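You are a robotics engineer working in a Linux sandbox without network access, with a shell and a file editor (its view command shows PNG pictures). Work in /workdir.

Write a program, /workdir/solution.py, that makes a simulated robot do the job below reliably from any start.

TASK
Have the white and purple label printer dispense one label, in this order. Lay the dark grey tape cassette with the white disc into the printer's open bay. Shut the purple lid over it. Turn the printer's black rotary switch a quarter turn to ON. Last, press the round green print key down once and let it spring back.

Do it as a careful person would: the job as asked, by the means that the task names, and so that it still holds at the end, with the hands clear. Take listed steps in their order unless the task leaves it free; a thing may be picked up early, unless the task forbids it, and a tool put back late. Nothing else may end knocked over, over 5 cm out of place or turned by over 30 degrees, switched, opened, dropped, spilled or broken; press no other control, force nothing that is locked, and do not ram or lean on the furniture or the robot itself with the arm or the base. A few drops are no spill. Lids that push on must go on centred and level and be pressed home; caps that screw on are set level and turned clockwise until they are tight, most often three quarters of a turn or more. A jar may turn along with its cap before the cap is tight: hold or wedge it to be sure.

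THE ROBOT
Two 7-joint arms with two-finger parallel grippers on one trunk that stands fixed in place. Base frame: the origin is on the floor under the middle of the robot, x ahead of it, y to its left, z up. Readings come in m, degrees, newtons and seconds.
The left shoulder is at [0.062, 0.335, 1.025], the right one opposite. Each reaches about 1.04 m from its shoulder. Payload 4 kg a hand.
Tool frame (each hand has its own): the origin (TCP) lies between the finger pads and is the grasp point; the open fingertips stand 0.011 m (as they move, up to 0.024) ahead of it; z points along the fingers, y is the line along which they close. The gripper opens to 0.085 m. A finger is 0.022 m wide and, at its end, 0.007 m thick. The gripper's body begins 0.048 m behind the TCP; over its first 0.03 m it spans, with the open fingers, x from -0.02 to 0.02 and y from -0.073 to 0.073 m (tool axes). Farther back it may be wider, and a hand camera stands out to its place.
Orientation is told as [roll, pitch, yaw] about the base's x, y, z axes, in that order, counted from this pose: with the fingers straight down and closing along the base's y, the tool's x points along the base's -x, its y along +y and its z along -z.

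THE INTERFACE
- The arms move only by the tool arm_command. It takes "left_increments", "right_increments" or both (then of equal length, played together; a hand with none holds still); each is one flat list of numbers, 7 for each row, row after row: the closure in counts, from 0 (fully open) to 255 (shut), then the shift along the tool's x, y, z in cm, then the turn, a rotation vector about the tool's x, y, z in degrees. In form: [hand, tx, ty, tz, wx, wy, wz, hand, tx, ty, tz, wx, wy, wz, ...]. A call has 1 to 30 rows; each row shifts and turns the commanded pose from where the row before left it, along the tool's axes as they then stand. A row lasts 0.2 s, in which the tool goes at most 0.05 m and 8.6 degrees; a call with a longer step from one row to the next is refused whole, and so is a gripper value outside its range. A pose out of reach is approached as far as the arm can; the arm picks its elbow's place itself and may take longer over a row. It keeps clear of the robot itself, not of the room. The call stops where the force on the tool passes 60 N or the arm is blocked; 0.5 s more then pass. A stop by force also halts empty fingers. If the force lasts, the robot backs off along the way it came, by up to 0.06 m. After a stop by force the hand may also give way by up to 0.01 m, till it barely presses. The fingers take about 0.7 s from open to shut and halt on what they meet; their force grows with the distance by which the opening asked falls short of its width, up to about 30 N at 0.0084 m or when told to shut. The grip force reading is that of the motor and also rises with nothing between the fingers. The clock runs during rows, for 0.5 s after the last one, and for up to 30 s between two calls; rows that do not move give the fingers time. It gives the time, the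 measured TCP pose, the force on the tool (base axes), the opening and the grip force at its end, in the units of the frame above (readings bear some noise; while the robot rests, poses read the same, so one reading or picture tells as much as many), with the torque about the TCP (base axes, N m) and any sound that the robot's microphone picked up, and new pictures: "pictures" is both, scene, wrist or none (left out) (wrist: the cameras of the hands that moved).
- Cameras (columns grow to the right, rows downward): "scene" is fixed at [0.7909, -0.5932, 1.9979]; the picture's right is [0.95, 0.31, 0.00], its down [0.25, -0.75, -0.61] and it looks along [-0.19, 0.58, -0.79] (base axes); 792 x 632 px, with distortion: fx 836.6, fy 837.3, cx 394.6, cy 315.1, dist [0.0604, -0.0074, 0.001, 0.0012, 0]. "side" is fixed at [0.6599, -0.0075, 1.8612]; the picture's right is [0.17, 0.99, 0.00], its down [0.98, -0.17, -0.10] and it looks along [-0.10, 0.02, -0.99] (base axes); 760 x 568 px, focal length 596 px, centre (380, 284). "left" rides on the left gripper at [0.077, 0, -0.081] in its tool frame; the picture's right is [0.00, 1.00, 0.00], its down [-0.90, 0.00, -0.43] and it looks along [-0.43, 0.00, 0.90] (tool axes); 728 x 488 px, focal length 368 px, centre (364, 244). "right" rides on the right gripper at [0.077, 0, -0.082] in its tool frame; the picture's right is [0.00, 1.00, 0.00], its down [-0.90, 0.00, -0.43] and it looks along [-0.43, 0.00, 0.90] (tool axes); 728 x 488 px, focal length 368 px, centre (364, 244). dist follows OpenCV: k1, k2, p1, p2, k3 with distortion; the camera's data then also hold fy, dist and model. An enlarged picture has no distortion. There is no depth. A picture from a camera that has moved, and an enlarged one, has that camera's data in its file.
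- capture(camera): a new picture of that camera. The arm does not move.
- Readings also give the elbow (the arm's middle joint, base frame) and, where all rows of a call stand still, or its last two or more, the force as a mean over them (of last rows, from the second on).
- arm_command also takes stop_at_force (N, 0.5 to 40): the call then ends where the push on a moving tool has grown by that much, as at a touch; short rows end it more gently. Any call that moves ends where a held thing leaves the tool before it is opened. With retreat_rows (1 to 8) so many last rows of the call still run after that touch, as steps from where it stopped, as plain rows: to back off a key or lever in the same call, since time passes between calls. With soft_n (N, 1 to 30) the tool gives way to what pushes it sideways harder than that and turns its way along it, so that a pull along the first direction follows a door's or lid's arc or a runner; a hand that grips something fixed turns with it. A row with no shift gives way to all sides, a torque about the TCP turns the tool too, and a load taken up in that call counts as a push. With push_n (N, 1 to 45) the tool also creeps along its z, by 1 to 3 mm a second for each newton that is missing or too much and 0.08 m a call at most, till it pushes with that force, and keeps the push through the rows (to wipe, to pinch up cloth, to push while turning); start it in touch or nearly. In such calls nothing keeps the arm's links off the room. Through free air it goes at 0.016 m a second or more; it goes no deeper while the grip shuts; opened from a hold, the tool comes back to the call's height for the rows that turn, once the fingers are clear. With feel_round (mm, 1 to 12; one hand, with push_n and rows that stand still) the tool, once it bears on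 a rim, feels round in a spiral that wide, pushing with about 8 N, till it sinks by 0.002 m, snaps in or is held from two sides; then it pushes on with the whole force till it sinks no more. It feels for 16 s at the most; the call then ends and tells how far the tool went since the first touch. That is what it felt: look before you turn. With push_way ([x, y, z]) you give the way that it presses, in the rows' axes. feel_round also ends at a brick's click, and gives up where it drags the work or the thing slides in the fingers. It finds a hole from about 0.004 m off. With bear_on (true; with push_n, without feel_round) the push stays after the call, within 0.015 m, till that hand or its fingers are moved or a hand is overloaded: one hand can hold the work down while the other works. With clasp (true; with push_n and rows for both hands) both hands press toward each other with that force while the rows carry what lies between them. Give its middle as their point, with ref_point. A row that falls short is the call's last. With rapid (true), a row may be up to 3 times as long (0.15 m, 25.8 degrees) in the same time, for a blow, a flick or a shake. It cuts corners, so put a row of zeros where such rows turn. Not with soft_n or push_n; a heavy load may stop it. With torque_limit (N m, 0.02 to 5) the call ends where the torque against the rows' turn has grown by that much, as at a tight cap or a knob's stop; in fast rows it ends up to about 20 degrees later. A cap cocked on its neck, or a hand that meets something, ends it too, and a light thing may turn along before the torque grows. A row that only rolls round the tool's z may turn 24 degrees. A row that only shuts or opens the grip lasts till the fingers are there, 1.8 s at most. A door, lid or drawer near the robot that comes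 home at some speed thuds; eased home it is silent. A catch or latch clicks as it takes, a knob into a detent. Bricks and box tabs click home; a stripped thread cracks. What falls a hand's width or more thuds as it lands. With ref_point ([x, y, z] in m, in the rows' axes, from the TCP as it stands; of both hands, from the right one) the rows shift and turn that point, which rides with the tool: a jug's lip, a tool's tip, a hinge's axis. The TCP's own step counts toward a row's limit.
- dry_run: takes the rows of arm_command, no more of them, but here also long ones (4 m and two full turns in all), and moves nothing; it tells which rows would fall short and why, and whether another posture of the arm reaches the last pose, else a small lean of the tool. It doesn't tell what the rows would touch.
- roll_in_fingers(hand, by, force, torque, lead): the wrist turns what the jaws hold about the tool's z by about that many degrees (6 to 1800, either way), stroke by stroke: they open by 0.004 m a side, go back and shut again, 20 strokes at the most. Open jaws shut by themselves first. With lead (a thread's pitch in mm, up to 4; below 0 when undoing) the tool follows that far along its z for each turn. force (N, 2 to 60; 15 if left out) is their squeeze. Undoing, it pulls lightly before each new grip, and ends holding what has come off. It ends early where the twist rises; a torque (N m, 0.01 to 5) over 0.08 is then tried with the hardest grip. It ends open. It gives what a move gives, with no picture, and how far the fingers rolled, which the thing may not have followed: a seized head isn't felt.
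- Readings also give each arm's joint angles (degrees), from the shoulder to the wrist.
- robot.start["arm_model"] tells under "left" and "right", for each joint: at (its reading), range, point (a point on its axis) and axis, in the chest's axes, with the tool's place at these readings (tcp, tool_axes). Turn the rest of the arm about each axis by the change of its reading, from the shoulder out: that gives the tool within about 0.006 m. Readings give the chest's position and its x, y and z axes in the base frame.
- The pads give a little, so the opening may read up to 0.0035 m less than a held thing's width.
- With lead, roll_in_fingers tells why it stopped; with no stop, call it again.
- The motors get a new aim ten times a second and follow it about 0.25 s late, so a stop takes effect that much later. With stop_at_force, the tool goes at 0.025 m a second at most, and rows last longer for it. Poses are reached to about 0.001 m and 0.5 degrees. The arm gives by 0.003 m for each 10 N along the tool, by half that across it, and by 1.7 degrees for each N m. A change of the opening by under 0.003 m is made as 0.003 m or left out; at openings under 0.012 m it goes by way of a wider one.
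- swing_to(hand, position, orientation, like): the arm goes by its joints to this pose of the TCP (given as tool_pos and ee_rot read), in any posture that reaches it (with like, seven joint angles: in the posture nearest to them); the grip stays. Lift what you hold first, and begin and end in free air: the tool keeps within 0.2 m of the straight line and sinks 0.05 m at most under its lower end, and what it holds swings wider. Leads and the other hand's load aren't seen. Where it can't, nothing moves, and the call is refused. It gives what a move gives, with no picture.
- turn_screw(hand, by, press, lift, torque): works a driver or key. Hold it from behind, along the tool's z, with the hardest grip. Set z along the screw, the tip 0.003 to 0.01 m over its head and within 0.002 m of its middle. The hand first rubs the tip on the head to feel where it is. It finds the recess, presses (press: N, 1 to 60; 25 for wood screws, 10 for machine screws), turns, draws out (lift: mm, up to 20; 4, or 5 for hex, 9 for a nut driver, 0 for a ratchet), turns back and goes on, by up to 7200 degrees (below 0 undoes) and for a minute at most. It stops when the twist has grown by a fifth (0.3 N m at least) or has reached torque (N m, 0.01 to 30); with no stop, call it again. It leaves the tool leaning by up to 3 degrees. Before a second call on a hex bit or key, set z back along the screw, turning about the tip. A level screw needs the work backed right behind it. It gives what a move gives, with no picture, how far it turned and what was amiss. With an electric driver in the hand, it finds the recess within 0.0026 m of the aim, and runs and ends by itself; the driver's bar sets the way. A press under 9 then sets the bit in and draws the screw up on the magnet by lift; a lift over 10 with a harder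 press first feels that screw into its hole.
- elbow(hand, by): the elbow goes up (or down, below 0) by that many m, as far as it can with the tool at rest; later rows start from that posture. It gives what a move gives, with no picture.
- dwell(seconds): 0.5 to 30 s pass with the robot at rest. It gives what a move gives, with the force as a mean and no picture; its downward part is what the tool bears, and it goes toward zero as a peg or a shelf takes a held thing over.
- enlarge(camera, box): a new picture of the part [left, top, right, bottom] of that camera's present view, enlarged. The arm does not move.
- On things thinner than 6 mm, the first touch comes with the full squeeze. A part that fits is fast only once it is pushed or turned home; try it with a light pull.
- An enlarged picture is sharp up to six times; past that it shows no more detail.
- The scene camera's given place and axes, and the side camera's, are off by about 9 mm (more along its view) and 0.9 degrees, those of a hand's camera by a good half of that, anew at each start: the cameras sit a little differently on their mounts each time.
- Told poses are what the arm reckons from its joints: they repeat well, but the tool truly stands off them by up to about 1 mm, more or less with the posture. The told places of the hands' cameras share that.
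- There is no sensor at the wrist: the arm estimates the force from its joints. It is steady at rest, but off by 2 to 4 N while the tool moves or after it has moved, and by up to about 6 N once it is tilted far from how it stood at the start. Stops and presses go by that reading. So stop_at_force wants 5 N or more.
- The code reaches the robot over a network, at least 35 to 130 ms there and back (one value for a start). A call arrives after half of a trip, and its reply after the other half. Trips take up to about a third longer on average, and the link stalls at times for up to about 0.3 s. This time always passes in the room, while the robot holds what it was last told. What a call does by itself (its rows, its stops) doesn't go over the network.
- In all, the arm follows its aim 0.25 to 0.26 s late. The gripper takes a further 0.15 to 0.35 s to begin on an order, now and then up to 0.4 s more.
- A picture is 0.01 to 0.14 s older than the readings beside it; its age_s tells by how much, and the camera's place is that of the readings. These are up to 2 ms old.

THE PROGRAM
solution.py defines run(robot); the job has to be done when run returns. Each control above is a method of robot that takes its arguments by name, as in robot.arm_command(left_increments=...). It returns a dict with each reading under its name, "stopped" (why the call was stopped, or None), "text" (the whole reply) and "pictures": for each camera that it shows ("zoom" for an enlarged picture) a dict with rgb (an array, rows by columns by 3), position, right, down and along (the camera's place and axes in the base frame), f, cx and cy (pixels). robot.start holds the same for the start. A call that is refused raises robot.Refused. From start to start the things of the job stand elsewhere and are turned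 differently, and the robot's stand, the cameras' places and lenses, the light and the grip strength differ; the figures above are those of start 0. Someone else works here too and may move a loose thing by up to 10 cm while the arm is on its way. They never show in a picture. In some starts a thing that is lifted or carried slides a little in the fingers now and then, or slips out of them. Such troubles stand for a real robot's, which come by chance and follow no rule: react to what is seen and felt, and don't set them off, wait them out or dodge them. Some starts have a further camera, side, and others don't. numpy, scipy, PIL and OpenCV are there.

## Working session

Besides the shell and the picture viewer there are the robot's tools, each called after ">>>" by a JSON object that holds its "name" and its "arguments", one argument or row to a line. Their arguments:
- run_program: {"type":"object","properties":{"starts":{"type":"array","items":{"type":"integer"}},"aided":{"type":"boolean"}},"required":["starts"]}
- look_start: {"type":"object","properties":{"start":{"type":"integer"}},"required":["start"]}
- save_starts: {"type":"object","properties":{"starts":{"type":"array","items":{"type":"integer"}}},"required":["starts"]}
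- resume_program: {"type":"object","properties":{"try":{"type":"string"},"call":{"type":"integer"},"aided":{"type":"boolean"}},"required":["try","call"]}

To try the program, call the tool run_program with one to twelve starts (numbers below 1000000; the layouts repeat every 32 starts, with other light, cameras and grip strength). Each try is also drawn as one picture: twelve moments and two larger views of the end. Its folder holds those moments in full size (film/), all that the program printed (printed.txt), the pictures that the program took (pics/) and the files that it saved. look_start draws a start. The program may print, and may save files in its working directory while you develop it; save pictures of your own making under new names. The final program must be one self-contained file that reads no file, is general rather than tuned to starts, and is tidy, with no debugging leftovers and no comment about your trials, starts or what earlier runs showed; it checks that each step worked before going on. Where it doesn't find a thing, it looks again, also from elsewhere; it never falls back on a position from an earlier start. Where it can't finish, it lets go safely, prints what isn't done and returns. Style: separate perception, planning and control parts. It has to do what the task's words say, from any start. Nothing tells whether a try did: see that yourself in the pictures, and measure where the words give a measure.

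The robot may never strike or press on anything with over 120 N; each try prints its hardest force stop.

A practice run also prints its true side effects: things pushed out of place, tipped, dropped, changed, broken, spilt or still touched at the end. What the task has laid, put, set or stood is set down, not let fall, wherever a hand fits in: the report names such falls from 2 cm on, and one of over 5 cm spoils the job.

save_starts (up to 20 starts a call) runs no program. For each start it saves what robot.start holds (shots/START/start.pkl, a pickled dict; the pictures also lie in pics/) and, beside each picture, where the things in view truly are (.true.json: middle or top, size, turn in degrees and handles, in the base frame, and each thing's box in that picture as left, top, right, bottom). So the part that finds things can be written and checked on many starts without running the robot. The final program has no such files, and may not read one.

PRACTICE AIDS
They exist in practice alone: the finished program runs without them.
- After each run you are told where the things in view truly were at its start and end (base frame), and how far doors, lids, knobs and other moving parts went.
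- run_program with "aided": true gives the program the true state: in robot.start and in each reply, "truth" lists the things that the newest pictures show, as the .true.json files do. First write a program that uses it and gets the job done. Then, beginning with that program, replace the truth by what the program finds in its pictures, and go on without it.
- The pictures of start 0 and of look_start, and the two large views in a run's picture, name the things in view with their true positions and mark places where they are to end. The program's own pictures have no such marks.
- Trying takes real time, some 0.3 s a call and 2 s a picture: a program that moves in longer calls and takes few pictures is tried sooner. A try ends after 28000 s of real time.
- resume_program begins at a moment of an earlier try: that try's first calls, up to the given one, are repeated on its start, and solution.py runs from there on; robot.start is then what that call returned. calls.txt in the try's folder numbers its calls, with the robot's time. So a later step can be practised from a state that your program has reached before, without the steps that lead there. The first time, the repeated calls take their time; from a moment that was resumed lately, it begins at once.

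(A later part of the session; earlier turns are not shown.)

>>> {"name": "run_program", "arguments": {
  "starts": [37,47,50,32,33,34,35,36,38,39,40,41],
  "aided": true
}}

```text
start 37: the program ran to its end; ended at 228 s after 160 calls; force stops 0; side effects: none; picture: runs/019_start37/film.png
truly, at the start (base frame, m): tape cassette middle [0.811, -0.074, 0.888], turned -52.0 degrees; label printer cassette bay top [0.88, 0.11, 0.92], turned -90.0 degrees; label printer lid middle [0.937, 0.11, 0.984], turned to 110.0 degrees (shut 0.0, open 110.0); label printer switch middle [0.88, 0.025, 0.953], turned to 0.0 degrees (shut 0.0, open 90.0); label printer print key middle [0.805, 0.02, 0.921], slid to -0.0 (shut 0.0, open 0.005); ceiling light switch middle [0.53, 0.517, 1.2], turned to 7.0 degrees (shut -7.0, open 7.0); spliced lead middle [0.62, -0.15, 0.885], turned 5.0 degrees; painted finger plate middle [0.62, -0.07, 0.884], turned 0.0 degrees; hot-air stand nozzle middle [0.752, -0.33, 1.153], slid to 0.0 (shut 0.0, open 0.1)
truly, at the end (base frame, m): tape cassette middle [0.883, 0.11, 0.928], turned -3.0 degrees; label printer cassette bay top [0.883, 0.11, 0.92], turned -93.0 degrees; label printer lid middle [0.879, 0.11, 0.943], turned to -0.0 degrees (shut 0.0, open 110.0); label printer switch middle [0.879, 0.025, 0.953], turned to 90.0 degrees (shut 0.0, open 90.0); label printer print key middle [0.804, 0.024, 0.921], slid to -0.0 (shut 0.0, open 0.005); label printer middle [0.853, 0.094, 0.91], turned -93.0 degrees; painted finger plate middle [0.62, -0.07, 0.884], turned 0.0 degrees; hot-air stand nozzle middle [0.752, -0.33, 1.153], slid to 0.0 (shut 0.0, open 0.1); spliced lead middle [0.62, -0.15, 0.885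], turned 5.0 degrees; relays drawer middle [1.076, 0.022, 1.257], slid to -0.0 (shut 0.0, open 0.1); sleeves drawer middle [1.076, 0.214, 1.257], slid to -0.0 (shut 0.0, open 0.1); leds drawer middle [1.076, 0.118, 1.313], slid to -0.0 (shut 0.0, open 0.1); twelve volt bulb middle [0.65, -0.5, 0.906], turned -90.0 degrees; fuses two a drawer middle [1.076, 0.022, 1.313], slid to -0.0 (shut 0.0, open 0.1); diodes drawer middle [1.076, 0.214, 1.313], slid to 0.0 (shut 0.0, open 0.1); electric bench wire drawer middle [0.738, 0.01, 0.738], slid to 0.0 (shut 0.0, open 0.351)
truly, parts that move: label printer lid turns from 0 (shut) to 110 (open) degrees: 110 at the start, -0 to 110 on the way, -0 at the end; label printer switch turns from 0 (shut) to 90 (open) degrees: 0 at the start, 0 to 90 on the way, 90 at the end; label printer print key slides from 0 (shut) to 5 (open) mm: -0 at the start, -0 to 5 on the way, -0 at the end; ceiling light switch turns from -7 (shut) to 7 (open) degrees: 7 at the start, 7 to 7 on the way, 7 at the end; hot-air stand nozzle slides from 0 (shut) to 100 (open) mm: 0 at the start, 0 to 0 on the way, 0 at the end; relays drawer slides from 0 (shut) to 100 (open) mm: -0 at the start, -0 to -0 on the way, -0 at the end; sleeves drawer slides from 0 (shut) to 100 (open) mm: -0 at the start, -0 to -0 on the way, -0 at the end; leds drawer slides from 0 (shut) to 100 (open) mm: -0 at the start, -0 to -0 on the way, -0 at the end
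Setback: the fingers missed the cassette's top.
The label is out.

start 47: the program ran to its end; ended at 236 s after 155 calls; force stops 0; side effects: none; picture: runs/019_start47/film.png
truly, at the start (base frame, m): tape cassette middle [0.78, -0.066, 0.888], turned -76.0 degrees; label printer cassette bay top [0.83, 0.11, 0.92], turned -90.0 degrees; label printer lid middle [0.887, 0.11, 0.984], turned to 110.0 degrees (shut 0.0, open 110.0); label printer switch middle [0.83, 0.025, 0.953], turned to 0.0 degrees (shut 0.0, open 90.0); label printer print key middle [0.755, 0.02, 0.921], slid to -0.0 (shut 0.0, open 0.005); ceiling light switch middle [0.48, 0.517, 1.2], turned to 7.0 degrees (shut -7.0, open 7.0); spliced lead middle [0.57, -0.15, 0.885], turned 5.0 degrees; painted finger plate middle [0.57, -0.07, 0.884], turned 0.0 degrees; hot-air stand nozzle middle [0.702, -0.33, 1.153], slid to 0.0 (shut 0.0, open 0.1)
truly, at the end (base frame, m): tape cassette middle [0.834, 0.111, 0.928], turned -92.0 degrees; label printer cassette bay top [0.834, 0.111, 0.92], turned -92.0 degrees; label printer lid middle [0.83, 0.111, 0.943], turned to -0.0 degrees (shut 0.0, open 110.0); label printer switch middle [0.831, 0.026, 0.953], turned to 89.9 degrees (shut 0.0, open 90.0); label printer print key middle [0.756, 0.023, 0.921], slid to -0.0 (shut 0.0, open 0.005); label printer middle [0.803, 0.094, 0.91], turned -92.0 degrees; hot-air stand nozzle middle [0.702, -0.33, 1.153], slid to 0.0 (shut 0.0, open 0.1); painted finger plate middle [0.57, -0.07, 0.884], turned 0.0 degrees; crimps drawer middle [1.026, 0.118, 1.257], slid to 0.0 (shut 0.0, open 0.1); twelve volt bulb middle [0.6, -0.5, 0.906], turned -90.0 degrees; spliced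 lead middle [0.57, -0.15, 0.885], turned 5.0 degrees; relays drawer middle [1.026, 0.022, 1.257], slid to -0.0 (shut 0.0, open 0.1); leds drawer middle [1.026, 0.118, 1.313], slid to -0.0 (shut 0.0, open 0.1); parts packet middle [1.05, 0.043, 1.252], turned -90.0 degrees; six volt bulb middle [0.6, -0.55, 0.903], turned -90.0 degrees; fuses two a drawer middle [1.026, 0.022, 1.313], slid to -0.0 (shut 0.0, open 0.1)
truly, parts that move: label printer lid turns from 0 (shut) to 110 (open) degrees: 110 at the start, -0 to 110 on the way, -0 at the end; label printer switch turns from 0 (shut) to 90 (open) degrees: 0 at the start, 0 to 90 on the way, 89.9 at the end; label printer print key slides from 0 (shut) to 5 (open) mm: -0 at the start, -0 to 5 on the way, -0 at the end; ceiling light switch turns from -7 (shut) to 7 (open) degrees: 7 at the start, 7 to 7 on the way, 7 at the end; hot-air stand nozzle slides from 0 (shut) to 100 (open) mm: 0 at the start, 0 to 0 on the way, 0 at the end; hot-air stand dial turns from 0 (shut) to 120 (open) degrees: 0 at the start, 0 to 0 on the way, 0 at the end; crimps drawer slides from 0 (shut) to 100 (open) mm: 0 at the start, 0 to 0 on the way, 0 at the end; relays drawer slides from 0 (shut) to 100 (open) mm: -0 at the start, -0 to -0 on the way, -0 at the end
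The label is out.

start 50: the program ran to its end; ended at 216 s after 147 calls; force stops 0; side effects: none; picture: runs/019_start50/film.png
truly, at the start (base frame, m): tape cassette middle [0.669, 0.061, 0.888], turned -169.0 degrees; label printer cassette bay top [0.83, 0.11, 0.92], turned -90.0 degrees; label printer lid middle [0.887, 0.11, 0.984], turned to 110.0 degrees (shut 0.0, open 110.0); label printer switch middle [0.83, 0.025, 0.953], turned to 0.0 degrees (shut 0.0, open 90.0); label printer print key middle [0.755, 0.02, 0.921], slid to -0.0 (shut 0.0, open 0.005); ceiling light switch middle [0.48, 0.517, 1.2], turned to 7.0 degrees (shut -7.0, open 7.0); spliced lead middle [0.57, -0.15, 0.885], turned 5.0 degrees; painted finger plate middle [0.57, -0.07, 0.884], turned 0.0 degrees; hot-air stand nozzle middle [0.702, -0.33, 1.153], slid to 0.0 (shut 0.0, open 0.1)
truly, at the end (base frame, m): tape cassette middle [0.832, 0.112, 0.928], turned 178.0 degrees; label printer cassette bay top [0.832, 0.112, 0.92], turned -91.0 degrees; label printer lid middle [0.828, 0.112, 0.943], turned to -0.0 degrees (shut 0.0, open 110.0); label printer switch middle [0.83, 0.027, 0.953], turned to 90.0 degrees (shut 0.0, open 90.0); label printer print key middle [0.755, 0.023, 0.921], slid to -0.0 (shut 0.0, open 0.005); label printer middle [0.802, 0.095, 0.91], turned -91.0 degrees; hot-air stand nozzle middle [0.702, -0.33, 1.153], slid to 0.0 (shut 0.0, open 0.1); painted finger plate middle [0.57, -0.07, 0.884], turned 0.0 degrees; twelve volt bulb middle [0.6, -0.5, 0.906], turned -90.0 degrees; spliced lead middle [0.57, -0.15, 0.885], turned 5.0 degrees; sleeves drawer middle [1.026, 0.214, 1.257], slid to -0.0 (shut 0.0, open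 0.1); six volt bulb middle [0.6, -0.55, 0.903], turned -90.0 degrees; diodes drawer middle [1.026, 0.214, 1.313], slid to 0.0 (shut 0.0, open 0.1); electric bench wire drawer middle [0.688, 0.01, 0.738], slid to 0.0 (shut 0.0, open 0.351); one hundred r drawer middle [1.026, 0.214, 1.369], slid to 0.0 (shut 0.0, open 0.1); label printer cord middle [1.018, -0.001, 0.907]
truly, parts that move: label printer lid turns from 0 (shut) to 110 (open) degrees: 110 at the start, -0 to 110 on the way, -0 at the end; label printer switch turns from 0 (shut) to 90 (open) degrees: 0 at the start, 0 to 90 on the way, 90 at the end; label printer print key slides from 0 (shut) to 5 (open) mm: -0 at the start, -0 to 5 on the way, -0 at the end; ceiling light switch turns from -7 (shut) to 7 (open) degrees: 7 at the start, 7 to 7 on the way, 7 at the end; hot-air stand nozzle slides from 0 (shut) to 100 (open) mm: 0 at the start, 0 to 0 on the way, 0 at the end; hot-air stand dial turns from 0 (shut) to 120 (open) degrees: 0 at the start, 0 to 0 on the way, 0 at the end; sleeves drawer slides from 0 (shut) to 100 (open) mm: -0 at the start, -0 to -0 on the way, -0 at the end; diodes drawer slides from 0 (shut) to 100 (open) mm: 0 at the start, 0 to 0 on the way, 0 at the end
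The label is out.

start 32: the program ran to its end; ended at 201 s after 144 calls; force stops 0; side effects: none; picture: runs/019_start32/film.png
truly, at the start (base frame, m): tape cassette middle [0.502, 0.197, 0.888], turned -89.0 degrees; label printer cassette bay top [0.83, 0.11, 0.92], turned -90.0 degrees; label printer lid middle [0.887, 0.11, 0.984], turned to 110.0 degrees (shut 0.0, open 110.0); label printer switch middle [0.83, 0.025, 0.953], turned to 0.0 degrees (shut 0.0, open 90.0); label printer print key middle [0.755, 0.02, 0.921], slid to -0.0 (shut 0.0, open 0.005); painted finger plate middle [0.57, -0.07, 0.884], turned 0.0 degrees; spliced lead middle [0.57, -0.15, 0.885], turned 5.0 degrees; hot-air stand nozzle middle [0.702, -0.33, 1.153], slid to 0.0 (shut 0.0, open 0.1)
truly, at the end (base frame, m): tape cassette middle [0.832, 0.11, 0.928], turned -92.0 degrees; label printer cassette bay top [0.833, 0.11, 0.92], turned -92.0 degrees; label printer lid middle [0.829, 0.11, 0.943], turned to -0.0 degrees (shut 0.0, open 110.0); label printer switch middle [0.83, 0.025, 0.953], turned to 90.0 degrees (shut 0.0, open 90.0); label printer print key middle [0.754, 0.023, 0.921], slid to -0.0 (shut 0.0, open 0.005); hot-air stand nozzle middle [0.702, -0.33, 1.153], slid to 0.0 (shut 0.0, open 0.1); label printer middle [0.802, 0.093, 0.91], turned -92.0 degrees; painted finger plate middle [0.57, -0.07, 0.884], turned 0.0 degrees; twelve volt bulb middle [0.6, -0.5, 0.906], turned -90.0 degrees; spliced lead middle [0.57, -0.15, 0.885], turned 5.0 degrees; relays drawer middle [1.026, 0.022, 1.257], slid to -0.0 (shut 0.0, open 0.1); six volt bulb middle [0.6, -0.55, 0.903], turned -90.0 degrees; sleeves drawer middle [1.026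, 0.214, 1.257], slid to -0.0 (shut 0.0, open 0.1); leds drawer middle [1.026, 0.118, 1.313], slid to -0.0 (shut 0.0, open 0.1); fuses two a drawer middle [1.026, 0.022, 1.313], slid to -0.0 (shut 0.0, open 0.1); diodes drawer middle [1.026, 0.214, 1.313], slid to 0.0 (shut 0.0, open 0.1)
truly, parts that move: label printer lid turns from 0 (shut) to 110 (open) degrees: 110 at the start, -0 to 110 on the way, -0 at the end; label printer switch turns from 0 (shut) to 90 (open) degrees: 0 at the start, 0 to 90 on the way, 90 at the end; label printer print key slides from 0 (shut) to 5 (open) mm: -0 at the start, -0 to 5 on the way, -0 at the end; hot-air stand nozzle slides from 0 (shut) to 100 (open) mm: 0 at the start, 0 to 0 on the way, 0 at the end; hot-air stand dial turns from 0 (shut) to 120 (open) degrees: 0 at the start, 0 to 0 on the way, 0 at the end; relays drawer slides from 0 (shut) to 100 (open) mm: -0 at the start, -0 to -0 on the way, -0 at the end; sleeves drawer slides from 0 (shut) to 100 (open) mm: -0 at the start, -0 to -0 on the way, -0 at the end; leds drawer slides from 0 (shut) to 100 (open) mm: -0 at the start, -0 to -0 on the way, -0 at the end
The label is out.

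start 33: the program ran to its end; ended at 232 s after 160 calls; force stops 0; side effects: none; picture: runs/019_start33/film.png
truly, at the start (base frame, m): tape cassette middle [0.565, -0.046, 0.888], turned -120.0 degrees; label printer cassette bay top [0.83, 0.06, 0.92], turned -90.0 degrees; label printer lid middle [0.887, 0.06, 0.984], turned to 110.0 degrees (shut 0.0, open 110.0); label printer switch middle [0.83, -0.025, 0.953], turned to 0.0 degrees (shut 0.0, open 90.0); label printer print key middle [0.755, -0.03, 0.921], slid to -0.0 (shut 0.0, open 0.005); painted finger plate middle [0.57, -0.12, 0.884], turned 0.0 degrees; spliced lead middle [0.57, -0.2, 0.885], turned 5.0 degrees; hot-air stand nozzle middle [0.702, -0.38, 1.153], slid to 0.0 (shut 0.0, open 0.1)
truly, at the end (base frame, m): tape cassette middle [0.834, 0.058, 0.928], turned -93.0 degrees; label printer cassette bay top [0.834, 0.058, 0.92], turned -93.0 degrees; label printer lid middle [0.83, 0.058, 0.943], turned to -0.0 degrees (shut 0.0, open 110.0); label printer switch middle [0.83, -0.027, 0.953], turned to 90.0 degrees (shut 0.0, open 90.0); label printer print key middle [0.755, -0.029, 0.921], slid to -0.0 (shut 0.0, open 0.005); label printer middle [0.803, 0.042, 0.91], turned -93.0 degrees; hot-air stand nozzle middle [0.702, -0.38, 1.153], slid to 0.0 (shut 0.0, open 0.1); painted finger plate middle [0.57, -0.12, 0.884], turned 0.0 degrees; parts packet middle [0.999, -0.007, 1.252], turned -91.0 degrees; spliced lead middle [0.57, -0.2, 0.885], turned 5.0 degrees; crimps drawer middle [1.026, 0.068, 1.257], slid to 0.0 (shut 0.0, open 0.1); relays drawer middle [1.026, -0.028, 1.257], slid to -0.0 (shut 0.0, open 0.1); parts packet middle [1.05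, -0.007, 1.252], turned -90.0 degrees; fuses two a drawer middle [1.026, -0.028, 1.313], slid to -0.0 (shut 0.0, open 0.1); twelve volt bulb middle [0.6, -0.55, 0.906], turned -90.0 degrees; switches drawer middle [1.026, -0.124, 1.257], slid to 0.0 (shut 0.0, open 0.1)
truly, parts that move: label printer lid turns from 0 (shut) to 110 (open) degrees: 110 at the start, -0 to 110 on the way, -0 at the end; label printer switch turns from 0 (shut) to 90 (open) degrees: 0 at the start, 0 to 90 on the way, 90 at the end; label printer print key slides from 0 (shut) to 5 (open) mm: -0 at the start, -0 to 5 on the way, -0 at the end; hot-air stand nozzle slides from 0 (shut) to 100 (open) mm: 0 at the start, 0 to 0 on the way, 0 at the end; crimps drawer slides from 0 (shut) to 100 (open) mm: 0 at the start, 0 to 0 on the way, 0 at the end; relays drawer slides from 0 (shut) to 100 (open) mm: -0 at the start, -0 to -0 on the way, -0 at the end; sleeves drawer slides from 0 (shut) to 100 (open) mm: -0 at the start, -0 to -0 on the way, -0 at the end; leds drawer slides from 0 (shut) to 100 (open) mm: -0 at the start, -0 to -0 on the way, -0 at the end
Setback: the hand was stopped on its way (stopped in row 12 (left hand): the held thing left the tool; the commanded pose is now the measured one).
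The label is out.

start 34: the program ran to its end; ended at 215 s after 150 calls; force stops 0; side effects: none; picture: runs/019_start34/film.png
truly, at the start (base frame, m): tape cassette middle [0.717, 0.112, 0.888], turned -14.0 degrees; label printer cassette bay top [0.88, 0.06, 0.92], turned -90.0 degrees; label printer lid middle [0.937, 0.06, 0.984], turned to 110.0 degrees (shut 0.0, open 110.0); label printer switch middle [0.88, -0.025, 0.953], turned to 0.0 degrees (shut 0.0, open 90.0); label printer print key middle [0.805, -0.03, 0.921], slid to -0.0 (shut 0.0, open 0.005); ceiling light switch middle [0.53, 0.467, 1.2], turned to 7.0 degrees (shut -7.0, open 7.0); painted finger plate middle [0.62, -0.12, 0.884], turned 0.0 degrees; spliced lead middle [0.62, -0.2, 0.885], turned 5.0 degrees
truly, at the end (base frame, m): tape cassette middle [0.883, 0.057, 0.928], turned -1.0 degrees; label printer cassette bay top [0.883, 0.057, 0.92], turned -91.0 degrees; label printer lid middle [0.879, 0.058, 0.943], turned to -0.0 degrees (shut 0.0, open 110.0); label printer switch middle [0.881, -0.028, 0.953], turned to 90.0 degrees (shut 0.0, open 90.0); label printer print key middle [0.806, -0.031, 0.921], slid to -0.0 (shut 0.0, open 0.005); label printer middle [0.852, 0.041, 0.91], turned -91.0 degrees; painted finger plate middle [0.62, -0.12, 0.884], turned 0.0 degrees; hot-air stand nozzle middle [0.752, -0.38, 1.153], slid to 0.0 (shut 0.0, open 0.1); parts packet middle [1.049, 0.089, 1.252], turned -91.0 degrees; parts packet middle [1.049, 0.146, 1.252], turned -90.0 degrees; parts packet middle [1.049, 0.089, 1.308], turned -89.0 degrees; crimps drawer middle [1.076, 0.068, 1.257], slid to 0.0 (shut 0.0, open 0.1); spliced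 lead middle [0.62, -0.2, 0.885], turned 5.0 degrees; relays drawer middle [1.076, -0.028, 1.257], slid to -0.0 (shut 0.0, open 0.1); sleeves drawer middle [1.076, 0.164, 1.257], slid to -0.0 (shut 0.0, open 0.1); leds drawer middle [1.076, 0.068, 1.313], slid to -0.0 (shut 0.0, open 0.1)
truly, parts that move: label printer lid turns from 0 (shut) to 110 (open) degrees: 110 at the start, -0 to 110 on the way, -0 at the end; label printer switch turns from 0 (shut) to 90 (open) degrees: 0 at the start, 0 to 90 on the way, 90 at the end; label printer print key slides from 0 (shut) to 5 (open) mm: -0 at the start, -0 to 5 on the way, -0 at the end; ceiling light switch turns from -7 (shut) to 7 (open) degrees: 7 at the start, 7 to 7 on the way, 7 at the end; hot-air stand nozzle slides from 0 (shut) to 100 (open) mm: 0 at the start, 0 to 0 on the way, 0 at the end; crimps drawer slides from 0 (shut) to 100 (open) mm: 0 at the start, 0 to 0 on the way, 0 at the end; relays drawer slides from 0 (shut) to 100 (open) mm: -0 at the start, -0 to -0 on the way, -0 at the end; sleeves drawer slides from 0 (shut) to 100 (open) mm: -0 at the start, -0 to -0 on the way, -0 at the end
The label is out.

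start 35: the program ran to its end; ended at 199 s after 143 calls; force stops 0; side effects: none; picture: runs/019_start35/film.png
truly, at the start (base frame, m): tape cassette middle [0.576, 0.101, 0.888], turned -174.0 degrees; label printer cassette bay top [0.83, 0.06, 0.92], turned -90.0 degrees; label printer lid middle [0.887, 0.06, 0.984], turned to 110.0 degrees (shut 0.0, open 110.0); label printer switch middle [0.83, -0.025, 0.953], turned to 0.0 degrees (shut 0.0, open 90.0); label printer print key middle [0.755, -0.03, 0.921], slid to -0.0 (shut 0.0, open 0.005); ceiling light switch middle [0.48, 0.467, 1.2], turned to 7.0 degrees (shut -7.0, open 7.0); painted finger plate middle [0.57, -0.12, 0.884], turned 0.0 degrees; spliced lead middle [0.57, -0.2, 0.885], turned 5.0 degrees; hot-air stand nozzle middle [0.702, -0.38, 1.153], slid to 0.0 (shut 0.0, open 0.1)
truly, at the end (base frame, m): tape cassette middle [0.834, 0.058, 0.928], turned 178.0 degrees; label printer cassette bay top [0.834, 0.058, 0.92], turned -92.0 degrees; label printer lid middle [0.83, 0.058, 0.943], turned to -0.0 degrees (shut 0.0, open 110.0); label printer switch middle [0.831, -0.027, 0.953], turned to 90.0 degrees (shut 0.0, open 90.0); label printer print key middle [0.756, -0.028, 0.921], slid to -0.0 (shut 0.0, open 0.005); hot-air stand nozzle middle [0.702, -0.38, 1.153], slid to 0.0 (shut 0.0, open 0.1); label printer middle [0.804, 0.042, 0.91], turned -92.0 degrees; painted finger plate middle [0.57, -0.12, 0.884], turned 0.0 degrees; spliced lead middle [0.57, -0.2, 0.885], turned 5.0 degrees; parts packet middle [0.999, -0.103, 1.252], turned -90.0 degrees; relays drawer middle [1.026, -0.028, 1.257], slid to -0.0 (shut 0.0, open 0.1); twelve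 volt bulb middle [0.6, -0.55, 0.906], turned -90.0 degrees; fuses two a drawer middle [1.026, -0.028, 1.313], slid to -0.0 (shut 0.0, open 0.1); switches drawer middle [1.026, -0.124, 1.257], slid to 0.0 (shut 0.0, open 0.1); electric bench wire drawer middle [0.688, -0.04, 0.738], slid to 0.0 (shut 0.0, open 0.351); six volt bulb middle [0.6, -0.6, 0.903], turned -90.0 degrees
truly, parts that move: label printer lid turns from 0 (shut) to 110 (open) degrees: 110 at the start, -0 to 110 on the way, -0 at the end; label printer switch turns from 0 (shut) to 90 (open) degrees: 0 at the start, 0 to 90 on the way, 90 at the end; label printer print key slides from 0 (shut) to 5 (open) mm: -0 at the start, -0 to 5 on the way, -0 at the end; ceiling light switch turns from -7 (shut) to 7 (open) degrees: 7 at the start, 7 to 7 on the way, 7 at the end; hot-air stand nozzle slides from 0 (shut) to 100 (open) mm: 0 at the start, 0 to 0 on the way, 0 at the end; hot-air stand dial turns from 0 (shut) to 120 (open) degrees: 0 at the start, 0 to 0 on the way, 0 at the end; relays drawer slides from 0 (shut) to 100 (open) mm: -0 at the start, -0 to -0 on the way, -0 at the end; fuses two a drawer slides from 0 (shut) to 100 (open) mm: -0 at the start, -0 to -0 on the way, -0 at the end
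The label is out.

start 36: the program ran to its end; ended at 203 s after 144 calls; force stops 0; side effects: none; picture: runs/019_start36/film.png
truly, at the start (base frame, m): tape cassette middle [0.649, 0.02, 0.888], turned 155.0 degrees; label printer cassette bay top [0.83, 0.06, 0.92], turned -90.0 degrees; label printer lid middle [0.887, 0.06, 0.984], turned to 110.0 degrees (shut 0.0, open 110.0); label printer switch middle [0.83, -0.025, 0.953], turned to 0.0 degrees (shut 0.0, open 90.0); label printer print key middle [0.755, -0.03, 0.921], slid to -0.0 (shut 0.0, open 0.005); ceiling light switch middle [0.48, 0.467, 1.2], turned to 7.0 degrees (shut -7.0, open 7.0); painted finger plate middle [0.57, -0.12, 0.884], turned 0.0 degrees; spliced lead middle [0.57, -0.2, 0.885], turned 5.0 degrees; hot-air stand nozzle middle [0.702, -0.38, 1.153], slid to 0.0 (shut 0.0, open 0.1)
truly, at the end (base frame, m): label printer cassette bay top [0.834, 0.059, 0.92], turned -93.0 degrees; label printer lid middle [0.83, 0.059, 0.943], turned to -0.0 degrees (shut 0.0, open 110.0); label printer switch middle [0.83, -0.026, 0.953], turned to 90.0 degrees (shut 0.0, open 90.0); label printer print key middle [0.755, -0.028, 0.921], slid to -0.0 (shut 0.0, open 0.005); label printer middle [0.804, 0.043, 0.91], turned -93.0 degrees; hot-air stand nozzle middle [0.702, -0.38, 1.153], slid to 0.0 (shut 0.0, open 0.1); painted finger plate middle [0.57, -0.12, 0.884], turned 0.0 degrees; spliced lead middle [0.57, -0.2, 0.885], turned 5.0 degrees; relays drawer middle [1.026, -0.028, 1.257], slid to -0.0 (shut 0.0, open 0.1); sleeves drawer middle [1.026, 0.164, 1.257], slid to -0.0 (shut 0.0, open 0.1); diodes drawer middle [1.026, 0.164, 1.313],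 slid to 0.0 (shut 0.0, open 0.1); twelve volt bulb middle [0.6, -0.55, 0.906], turned -90.0 degrees; electric bench wire drawer middle [0.688, -0.04, 0.738], slid to 0.0 (shut 0.0, open 0.351); label printer cord middle [1.02, -0.053, 0.907]; six volt bulb middle [0.6, -0.6, 0.903], turned -90.0 degrees
truly, parts that move: label printer lid turns from 0 (shut) to 110 (open) degrees: 110 at the start, -0 to 110 on the way, -0 at the end; label printer switch turns from 0 (shut) to 90 (open) degrees: 0 at the start, 0 to 90 on the way, 90 at the end; label printer print key slides from 0 (shut) to 5 (open) mm: -0 at the start, -0 to 5 on the way, -0 at the end; ceiling light switch turns from -7 (shut) to 7 (open) degrees: 7 at the start, 7 to 7 on the way, 7 at the end; hot-air stand nozzle slides from 0 (shut) to 100 (open) mm: 0 at the start, 0 to 0 on the way, 0 at the end; relays drawer slides from 0 (shut) to 100 (open) mm: -0 at the start, -0 to -0 on the way, -0 at the end; sleeves drawer slides from 0 (shut) to 100 (open) mm: -0 at the start, -0 to -0 on the way, -0 at the end; diodes drawer slides from 0 (shut) to 100 (open) mm: 0 at the start, 0 to 0 on the way, 0 at the end
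The label is out.

start 38: the program ran to its end; ended at 216 s after 151 calls; force stops 0; side effects: none; picture: runs/019_start38/film.png
truly, at the start (base frame, m): tape cassette middle [0.51, 0.056, 0.888], turned 24.0 degrees; label printer cassette bay top [0.83, 0.06, 0.92], turned -90.0 degrees; label printer lid middle [0.887, 0.06, 0.984], turned to 110.0 degrees (shut 0.0, open 110.0); label printer switch middle [0.83, -0.025, 0.953], turned to 0.0 degrees (shut 0.0, open 90.0); label printer print key middle [0.755, -0.03, 0.921], slid to -0.0 (shut 0.0, open 0.005); ceiling light switch middle [0.48, 0.467, 1.2], turned to 7.0 degrees (shut -7.0, open 7.0); painted finger plate middle [0.57, -0.12, 0.884], turned 0.0 degrees; spliced lead middle [0.57, -0.2, 0.885], turned 5.0 degrees; hot-air stand nozzle middle [0.702, -0.38, 1.153], slid to 0.0 (shut 0.0, open 0.1)
truly, at the end (base frame, m): label printer cassette bay top [0.833, 0.061, 0.92], turned -92.0 degrees; label printer lid middle [0.829, 0.061, 0.943], turned to -0.0 degrees (shut 0.0, open 110.0); label printer switch middle [0.83, -0.024, 0.953], turned to 90.0 degrees (shut 0.0, open 90.0); label printer print key middle [0.755, -0.026, 0.921], slid to -0.0 (shut 0.0, open 0.005); label printer middle [0.803, 0.045, 0.91], turned -92.0 degrees; hot-air stand nozzle middle [0.702, -0.38, 1.153], slid to 0.0 (shut 0.0, open 0.1); painted finger plate middle [0.57, -0.12, 0.884], turned 0.0 degrees; spliced lead middle [0.57, -0.2, 0.885], turned 5.0 degrees; relays drawer middle [1.026, -0.028, 1.257], slid to -0.0 (shut 0.0, open 0.1); twelve volt bulb middle [0.6, -0.55, 0.906], turned -90.0 degrees; fuses two a drawer middle [1.026, -0.028, 1.313], slid to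 -0.0 (shut 0.0, open 0.1); electric bench wire drawer middle [0.688, -0.04, 0.738], slid to 0.0 (shut 0.0, open 0.351); switches drawer middle [1.026, -0.124, 1.257], slid to 0.0 (shut 0.0, open 0.1); six volt bulb middle [0.6, -0.6, 0.903], turned -90.0 degrees; one k drawer middle [1.026, -0.028, 1.369], slid to 0.0 (shut 0.0, open 0.1); fuses five a drawer middle [1.026, -0.124, 1.313], slid to 0.0 (shut 0.0, open 0.1)
truly, parts that move: label printer lid turns from 0 (shut) to 110 (open) degrees: 110 at the start, -0 to 110 on the way, -0 at the end; label printer switch turns from 0 (shut) to 90 (open) degrees: 0 at the start, 0 to 90 on the way, 90 at the end; label printer print key slides from 0 (shut) to 5 (open) mm: -0 at the start, -0 to 5 on the way, -0 at the end; ceiling light switch turns from -7 (shut) to 7 (open) degrees: 7 at the start, 7 to 7 on the way, 7 at the end; hot-air stand nozzle slides from 0 (shut) to 100 (open) mm: 0 at the start, 0 to 0 on the way, 0 at the end; hot-air stand dial turns from 0 (shut) to 120 (open) degrees: 0 at the start, 0 to 0 on the way, 0 at the end; relays drawer slides from 0 (shut) to 100 (open) mm: -0 at the start, -0 to -0 on the way, -0 at the end; fuses two a drawer slides from 0 (shut) to 100 (open) mm: -0 at the start, -0 to -0 on the way, -0 at the end
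The label is out.

start 39: the program ran to its end; ended at 205 s after 151 calls; force stops 0; side effects: none; picture: runs/019_start39/film.png
truly, at the start (base frame, m): tape cassette middle [0.568, -0.074, 0.888], turned 39.0 degrees; label printer cassette bay top [0.83, 0.01, 0.92], turned -90.0 degrees; label printer lid middle [0.887, 0.01, 0.984], turned to 110.0 degrees (shut 0.0, open 110.0); label printer switch middle [0.83, -0.075, 0.953], turned to 0.0 degrees (shut 0.0, open 90.0); label printer print key middle [0.755, -0.08, 0.921], slid to -0.0 (shut 0.0, open 0.005); painted finger plate middle [0.57, -0.17, 0.884], turned 0.0 degrees; spliced lead middle [0.57, -0.25, 0.885], turned 5.0 degrees
truly, at the end (base frame, m): tape cassette middle [0.832, 0.01, 0.928], turned 88.0 degrees; label printer cassette bay top [0.832, 0.01, 0.92], turned -91.0 degrees; label printer lid middle [0.828, 0.01, 0.943], turned to -0.0 degrees (shut 0.0, open 110.0); label printer switch middle [0.83, -0.075, 0.953], turned to 90.0 degrees (shut 0.0, open 90.0); label printer print key middle [0.755, -0.078, 0.921], slid to -0.0 (shut 0.0, open 0.005); label printer middle [0.802, -0.007, 0.91], turned -91.0 degrees; painted finger plate middle [0.57, -0.17, 0.884], turned 0.0 degrees; hot-air stand nozzle middle [0.702, -0.43, 1.153], slid to 0.0 (shut 0.0, open 0.1); spliced lead middle [0.57, -0.25, 0.885], turned 5.0 degrees; crimps drawer middle [1.026, 0.018, 1.257], slid to 0.0 (shut 0.0, open 0.1); sleeves drawer middle [1.026, 0.114, 1.257], slid to -0.0 (shut 0.0, open 0.1); relays drawer middle [1.026, -0.078, 1.257], slid to -0.0 (shut 0.0, open 0.1); leds drawer middle [1.026, 0.018, 1.313], slid to -0.0 (shut 0.0, open 0.1);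 parts packet middle [1.05, 0.039, 1.252], turned -90.0 degrees; parts packet middle [1.05, -0.057, 1.252], turned -90.0 degrees; diodes drawer middle [1.026, 0.114, 1.313], slid to 0.0 (shut 0.0, open 0.1)
truly, parts that move: label printer lid turns from 0 (shut) to 110 (open) degrees: 110 at the start, -0 to 110 on the way, -0 at the end; label printer switch turns from 0 (shut) to 90 (open) degrees: 0 at the start, 0 to 90 on the way, 90 at the end; label printer print key slides from 0 (shut) to 5 (open) mm: -0 at the start, -0 to 5 on the way, -0 at the end; hot-air stand nozzle slides from 0 (shut) to 100 (open) mm: 0 at the start, 0 to 0 on the way, 0 at the end; crimps drawer slides from 0 (shut) to 100 (open) mm: 0 at the start, 0 to 0 on the way, 0 at the end; relays drawer slides from 0 (shut) to 100 (open) mm: -0 at the start, -0 to -0 on the way, -0 at the end; sleeves drawer slides from 0 (shut) to 100 (open) mm: -0 at the start, -0 to -0 on the way, -0 at the end; leds drawer slides from 0 (shut) to 100 (open) mm: -0 at the start, -0 to -0 on the way, -0 at the end
The label is out.

start 40: the program ran to its end; ended at 207 s after 146 calls; force stops 0; side effects: none; picture: runs/019_start40/film.png
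truly, at the start (base frame, m): tape cassette middle [0.643, 0.113, 0.888], turned -100.0 degrees; label printer cassette bay top [0.83, 0.06, 0.92], turned -90.0 degrees; label printer lid middle [0.887, 0.06, 0.984], turned to 110.0 degrees (shut 0.0, open 110.0); label printer switch middle [0.83, -0.025, 0.953], turned to 0.0 degrees (shut 0.0, open 90.0); label printer print key middle [0.755, -0.03, 0.921], slid to -0.0 (shut 0.0, open 0.005); ceiling light switch middle [0.48, 0.467, 1.2], turned to 7.0 degrees (shut -7.0, open 7.0); painted finger plate middle [0.57, -0.12, 0.884], turned 0.0 degrees; spliced lead middle [0.57, -0.2, 0.885], turned 5.0 degrees; hot-air stand nozzle middle [0.702, -0.38, 1.153], slid to 0.0 (shut 0.0, open 0.1)
truly, at the end (base frame, m): tape cassette middle [0.832, 0.059, 0.928], turned -92.0 degrees; label printer cassette bay top [0.833, 0.059, 0.92], turned -92.0 degrees; label printer lid middle [0.829, 0.06, 0.943], turned to -0.0 degrees (shut 0.0, open 110.0); label printer switch middle [0.829, -0.026, 0.953], turned to 90.0 degrees (shut 0.0, open 90.0); label printer print key middle [0.754, -0.028, 0.921], slid to -0.0 (shut 0.0, open 0.005); hot-air stand nozzle middle [0.702, -0.38, 1.153], slid to 0.0 (shut 0.0, open 0.1); label printer middle [0.802, 0.043, 0.91], turned -92.0 degrees; painted finger plate middle [0.57, -0.12, 0.884], turned 0.0 degrees; spliced lead middle [0.57, -0.2, 0.885], turned 5.0 degrees; twelve volt bulb middle [0.6, -0.55, 0.906], turned -90.0 degrees; electric bench wire drawer middle [0.688, -0.04, 0.738], slid to 0.0 (shut 0.0, open 0.351); six volt bulb middle [0.6, -0.6, 0.903], turned -90.0 degrees; hot-air stand dial middle [0.777, -0.416, 0.928], turned to 0.0 degrees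 (shut 0.0, open 120.0); label printer cord middle [1.018, -0.053, 0.907]; ceiling light switch middle [0.48, 0.467, 1.2], turned to 7.0 degrees (shut -7.0, open 7.0)
truly, parts that move: label printer lid turns from 0 (shut) to 110 (open) degrees: 110 at the start, -0 to 110 on the way, -0 at the end; label printer switch turns from 0 (shut) to 90 (open) degrees: 0 at the start, 0 to 90 on the way, 90 at the end; label printer print key slides from 0 (shut) to 5 (open) mm: -0 at the start, -0 to 5 on the way, -0 at the end; ceiling light switch turns from -7 (shut) to 7 (open) degrees: 7 at the start, 7 to 7 on the way, 7 at the end; hot-air stand nozzle slides from 0 (shut) to 100 (open) mm: 0 at the start, 0 to 0 on the way, 0 at the end; hot-air stand dial turns from 0 (shut) to 120 (open) degrees: 0 at the start, 0 to 0 on the way, 0 at the end; electric bench wire drawer slides from 0 (shut) to 351 (open) mm: 0 at the start, 0 to 0 on the way, 0 at the end; electric bench tape drawer slides from 0 (shut) to 351 (open) mm: 0 at the start, 0 to 0 on the way, 0 at the end
The label is out.

start 41: the program ran to its end; ended at 201 s after 143 calls; force stops 0; side effects: none; picture: runs/019_start41/film.png
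truly, at the start (base frame, m): tape cassette middle [0.512, 0.091, 0.888], turned -119.0 degrees; label printer cassette bay top [0.83, 0.01, 0.92], turned -90.0 degrees; label printer lid middle [0.887, 0.01, 0.984], turned to 110.0 degrees (shut 0.0, open 110.0); label printer switch middle [0.83, -0.075, 0.953], turned to 0.0 degrees (shut 0.0, open 90.0); label printer print key middle [0.755, -0.08, 0.921], slid to -0.0 (shut 0.0, open 0.005); ceiling light switch middle [0.48, 0.417, 1.2], turned to 7.0 degrees (shut -7.0, open 7.0); painted finger plate middle [0.57, -0.17, 0.884], turned 0.0 degrees; spliced lead middle [0.57, -0.25, 0.885], turned 5.0 degrees
truly, at the end (base frame, m): tape cassette middle [0.833, 0.011, 0.928], turned -92.0 degrees; label printer cassette bay top [0.833, 0.012, 0.92], turned -92.0 degrees; label printer lid middle [0.829, 0.012, 0.943], turned to -0.0 degrees (shut 0.0, open 110.0); label printer switch middle [0.83, -0.073, 0.953], turned to 90.0 degrees (shut 0.0, open 90.0); label printer print key middle [0.755, -0.076, 0.921], slid to -0.0 (shut 0.0, open 0.005); label printer middle [0.803, -0.005, 0.91], turned -92.0 degrees; hot-air stand nozzle middle [0.702, -0.43, 1.153], slid to 0.0 (shut 0.0, open 0.1); painted finger plate middle [0.57, -0.17, 0.884], turned 0.0 degrees; spliced lead middle [0.57, -0.25, 0.885], turned 5.0 degrees; sleeves drawer middle [1.026, 0.114, 1.257], slid to -0.0 (shut 0.0, open 0.1); electric bench wire drawer middle [0.688, -0.09, 0.738], slid to 0.0 (shut 0.0, open 0.351); twelve volt bulb middle [0.6, -0.6, 0.906], turned -90.0 degrees; label printer cord middle [1.019, -0.102, 0.907]
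truly, parts that move: label printer lid turns from 0 (shut) to 110 (open) degrees: 110 at the start, -0 to 110 on the way, -0 at the end; label printer switch turns from 0 (shut) to 90 (open) degrees: 0 at the start, 0 to 90 on the way, 90 at the end; label printer print key slides from 0 (shut) to 5 (open) mm: -0 at the start, -0 to 5 on the way, -0 at the end; ceiling light switch turns from -7 (shut) to 7 (open) degrees: 7 at the start, 7 to 7 on the way, 7 at the end; hot-air stand nozzle slides from 0 (shut) to 100 (open) mm: 0 at the start, 0 to 0 on the way, 0 at the end; sleeves drawer slides from 0 (shut) to 100 (open) mm: -0 at the start, -0 to -0 on the way, -0 at the end; electric bench wire drawer slides from 0 (shut) to 351 (open) mm: 0 at the start, 0 to 0 on the way, 0 at the end; hot-air stand dial turns from 0 (shut) to 120 (open) degrees: 0 at the start, 0 to 0 on the way, 0 at the end
The label is out.
```

```bash
cd /workdir && python3 dev/sum.py 019 | cut -c1-260; for s in 37 47 50 32 33 34 35 36 38 39 40 41; do echo -n "$s: "; grep -E "T cassette" runs/019_start$s/trace.txt | sed 's/; bay.*//;s/ *T cassette//' | uniq | head -12| tr -d '\n' | cut -c1-330; done; grep -B7 -A3 "left the tool" runs/019_start33/trace.txt | grep -v " > " | cut -c1-130
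```

```text
019_start32 wallgap 0.23 q5 -8..36 q6 9..113 q7 -62..27 share 0.94 n 150 none 0 {'loadP': 13, 'shutP': 11} ['90:shut:click', '116:turn:click', '134:prin:click']  cpu 2.344
019_start33 wallgap 0.29 q5 -51..-8 q6 14..109 q7 -51..44 share 0.93 n 143 none 0 {'loadP': 15, 'shutP': 12} ['30:load:stopped in row 12 (left hand): the held thing left the tool; the comma', '108:shut:click', '134:turn:click', '150:prin:click']  cpu 2.734
019_start34 wallgap 0.24 q5 -46..4 q6 -4..108 q7 -45..46 share 0.93 n 146 none 0 {'loadP': 14, 'shutP': 19} ['39:load:stopped in row 8 (left hand): the force on the tool changed by as much', '99:shut:click', '125:turn:click', '141:prin:click']  cpu 2.267
019_start35 wallgap 0.21 q5 0..34 q6 13..100 q7 -83..24 share 0.95 n 148 none 0 {'loadP': 13, 'shutP': 14} ['91:shut:click', '117:turn:click', '133:prin:click']  cpu 2.426
019_start36 wallgap 0.26 q5 -27..10 q6 13..100 q7 -56..38 share 0.93 n 146 none 0 {'loadP': 14, 'shutP': 14, 'prinP': 6} ['90:shut:click', '117:turn:click', '134:prin:click']  cpu 2.409
019_start37 wallgap 0.23 q5 -18..18 q6 -1..105 q7 -57..42 share 0.93 n 149 none 0 {'loadP': 14, 'shutP': 20} ['108:shut:click', '134:turn:click', '151:prin:click']  cpu 2.683
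019_start38 wallgap 0.20 q5 -2..42 q6 11..100 q7 -97..22 share 0.95 n 149 none 0 {'loadP': 15, 'shutP': 23} ['97:shut:click', '126:turn:click', '142:prin:click']  cpu 2.532
019_start39 wallgap 0.26 q5 -53..-3 q6 6..100 q7 -50..63 share 0.93 n 143 none 0 {'loadP': 14, 'shutP': 18} ['98:shut:click', '124:turn:click', '141:prin:click']  cpu 2.295
019_start40 wallgap 0.23 q5 -5..28 q6 11..100 q7 -73..28 share 0.92 n 143 none 0 {'loadP': 15, 'shutP': 13, 'prinP': 6} ['93:shut:click', '120:turn:click', '137:prin:click']  cpu 2.524
019_start41 wallgap 0.27 q5 -62..-3 q6 -6..101 q7 -49..61 share 0.95 n 142 none 0 {'loadP': 14, 'shutP': 21} ['92:shut:click', '118:turn:click', '134:prin:click']  cpu 2.303
019_start47 wallgap 0.22 q5 -12..34 q6 -25..100 q7 -76..26 share 0.95 n 146 none 0 {'load': 7, 'loadP': 15, 'shutP': 15} ['101:shut:click', '128:turn:click', '145:prin:click']  cpu 2.836
019_start50 wallgap 0.25 q5 -10..22 q6 11..105 q7 -60..32 share 0.87 n 146 none 0 {'loadP': 14, 'shutP': 28, 'prinP': 7} ['37:load:stopped in row 8 (left hand): the force on the tool changed by as much', '94:shut:click', '121:turn:click', '138:prin:click']  cp
37:  [0.811, -0.074, 0.888] 0 -52.0 [0.741, -0.076, 0.888] 0 -51.0 [0.741, -0.076, 0.905] 0 -51.0 [0.713, 0.111, 0.936] 1 0.0 [0.878, 0.109, 0.961] 0 0.0 [0.88, 0.109, 0.961] 0 0.0 [0.88, 0.11, 0.941] 0 0.0 [0.88, 0.11, 0.94] 1 0.0 [0.88, 0.11, 0.928] 0 0.0 [0.881, 0.11, 0.928] 0 -1.0 [0.883, 0.11, 0.928] 0 -3.0
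47:  [0.78, -0.066, 0.888] 0 -76.0 [0.759, -0.065, 0.888] 0 -76.0 [0.759, -0.063, 0.906] 0 -76.0 [0.663, 0.111, 0.935] 0 -90.0 [0.829, 0.11, 0.959] 0 -90.0 [0.829, 0.11, 0.939] 0 -90.0 [0.83, 0.11, 0.928] 0 -90.0 [0.831, 0.109, 0.928] 0 -90.0 [0.834, 0.111, 0.928] 0 -92.0
50:  [0.669, 0.061, 0.888] 0 -169.0 [0.67, 0.059, 0.906] 0 -169.0 [0.664, 0.109, 0.934] 1 180.0 [0.828, 0.111, 0.96] 1 179.0 [0.829, 0.111, 0.941] 1 180.0 [0.829, 0.111, 0.928] 0 179.0 [0.831, 0.11, 0.928] 0 179.0 [0.832, 0.112, 0.928] 0 178.0
32:  [0.502, 0.197, 0.888] 0 -89.0 [0.502, 0.197, 0.906] 0 -89.0 [0.665, 0.109, 0.935] 1 -90.0 [0.83, 0.11, 0.961] 1 -90.0 [0.83, 0.11, 0.939] 1 -90.0 [0.83, 0.11, 0.928] 0 -90.0 [0.831, 0.11, 0.928] 0 -90.0 [0.832, 0.11, 0.928] 0 -92.0
33:  [0.565, -0.046, 0.888] 0 -120.0 [0.565, -0.046, 0.905] 0 -120.0 [0.641, 0.034, 0.888] 0 -94.0 [0.641, 0.034, 0.905] 0 -94.0 [0.665, 0.06, 0.936] 0 -90.0 [0.83, 0.06, 0.961] 0 -90.0 [0.83, 0.06, 0.939] 0 -90.0 [0.83, 0.06, 0.939] 1 -90.0 [0.83, 0.06, 0.928] 0 -91.0 [0.831, 0.059, 0.928] 0 -91.0 [0.834, 0.058, 0.928] 0 -93.0
34:  [0.717, 0.112, 0.888] 0 -14.0 [0.717, 0.112, 0.905] 0 -14.0 [0.715, 0.059, 0.936] 2 0.0 [0.88, 0.059, 0.959] 2 0.0 [0.88, 0.06, 0.941] 2 0.0 [0.88, 0.06, 0.942] 3 0.0 [0.88, 0.06, 0.928] 0 0.0 [0.882, 0.059, 0.928] 0 0.0 [0.883, 0.057, 0.928] 0 -1.0
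35:  [0.576, 0.101, 0.888] 0 -174.0 [0.576, 0.101, 0.906] 0 -173.0 [0.665, 0.06, 0.934] 1 -179.0 [0.829, 0.059, 0.96] 1 -179.0 [0.83, 0.06, 0.941] 1 -179.0 [0.83, 0.06, 0.928] 0 -179.0 [0.831, 0.059, 0.928] 0 -180.0 [0.834, 0.058, 0.928] 0 178.0
36:  [0.649, 0.02, 0.888] 0 155.0 [0.649, 0.021, 0.906] 0 155.0 [0.665, 0.06, 0.935] 1 180.0 [0.829, 0.059, 0.96] 1 180.0 [0.83, 0.059, 0.939] 1 180.0 [0.83, 0.06, 0.928] 0 179.0 [0.831, 0.059, 0.928] 0 178.0 [0.834, 0.059, 0.928] 0 176.0
38:  [0.51, 0.056, 0.888] 0 24.0 [0.51, 0.055, 0.905] 0 24.0 [0.665, 0.059, 0.936] 0 0.0 [0.83, 0.06, 0.959] 1 0.0 [0.83, 0.06, 0.94] 1 0.0 [0.83, 0.06, 0.94] 0 0.0 [0.83, 0.06, 0.928] 0 0.0 [0.83, 0.061, 0.928] 0 0.0 [0.833, 0.061, 0.928] 0 -2.0
39:  [0.568, -0.074, 0.888] 0 39.0 [0.568, -0.074, 0.906] 0 39.0 [0.664, 0.01, 0.936] 1 90.0 [0.83, 0.009, 0.961] 1 90.0 [0.829, 0.01, 0.96] 1 90.0 [0.83, 0.01, 0.941] 2 90.0 [0.83, 0.01, 0.928] 0 89.0 [0.832, 0.01, 0.928] 0 88.0
40:  [0.643, 0.113, 0.888] 0 -100.0 [0.643, 0.113, 0.906] 0 -100.0 [0.665, 0.06, 0.935] 0 -90.0 [0.83, 0.06, 0.961] 1 -90.0 [0.83, 0.06, 0.939] 1 -90.0 [0.83, 0.06, 0.928] 0 -90.0 [0.831, 0.06, 0.928] 0 -90.0 [0.832, 0.059, 0.928] 0 -92.0
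41:  [0.512, 0.091, 0.888] 0 -119.0 [0.512, 0.09, 0.906] 0 -120.0 [0.665, 0.008, 0.93] 3 -90.0 [0.829, 0.01, 0.96] 1 -90.0 [0.829, 0.01, 0.933] 1 -90.0 [0.83, 0.01, 0.928] 0 -90.0 [0.831, 0.01, 0.928] 0 -90.0 [0.833, 0.011, 0.928] 0 -92.0
      T cassette [0.565, -0.046, 0.888] 0 -120.0; bay [0.83, 0.06, 0.92]  -90.0; lid 110.0; switch 0.0; key -0.0
27 t45.7 load_cassette/pick/open_to r1 [0.564, -0.046, 0.9111] az-30.6 t34.0 F [-0.3, -1.0, 0.3] w 0.0621 q [61, 35, 33, 101, -47,
28 t46.6 load_cassette/pick/lift r2 [0.5642, -0.0456, 0.9288] az-30.7 t34.0 F [-0.4, -0.8, -4.7] w 0.0621 q [62, 34, 36, 100, -44,
29 t47.4 load_cassette/pick/check_hold/view r1 [0.564, -0.0455, 0.9284] az-30.7 t34.0 F [-0.4, -0.8, -4.6] w 0.0621 q [62, 34, 36,
      T cassette [0.565, -0.046, 0.905] 0 -120.0; bay [0.83, 0.06, 0.92]  -90.0; lid 110.0; switch 0.0; key -0.0
30 t50.5 load_cassette/lay_into_bay/carry/go r12 [0.6554, 0.051, 0.9306] az-2.5 t34.4 F [-0.1, -1.6, -1.8] w 0.0012 q [65, 45, 56,
31 t51.7 let_go/release/open_to r1 [0.6557, 0.0513, 0.9304] az-2.6 t34.4 F [-0.4, -2.0, -1.4] w 0.0108 q [65, 45, 56, 91, -43, 31,
32 t53.2 let_go/release r4 [0.6439, 0.0517, 0.9876] az-2.8 t34.4 F [1.1, -0.2, -2.6] w 0.0108 q [68, 41, 61, 89, -38, 38, 1] el [0
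33 t55.0 load_cassette/inspect_printer/look_at/open_to r1 [0.6439, 0.0519, 0.9873] az-2.7 t34.4 F [1.1, -0.2, -2.5] w 0.0852 q [68
```

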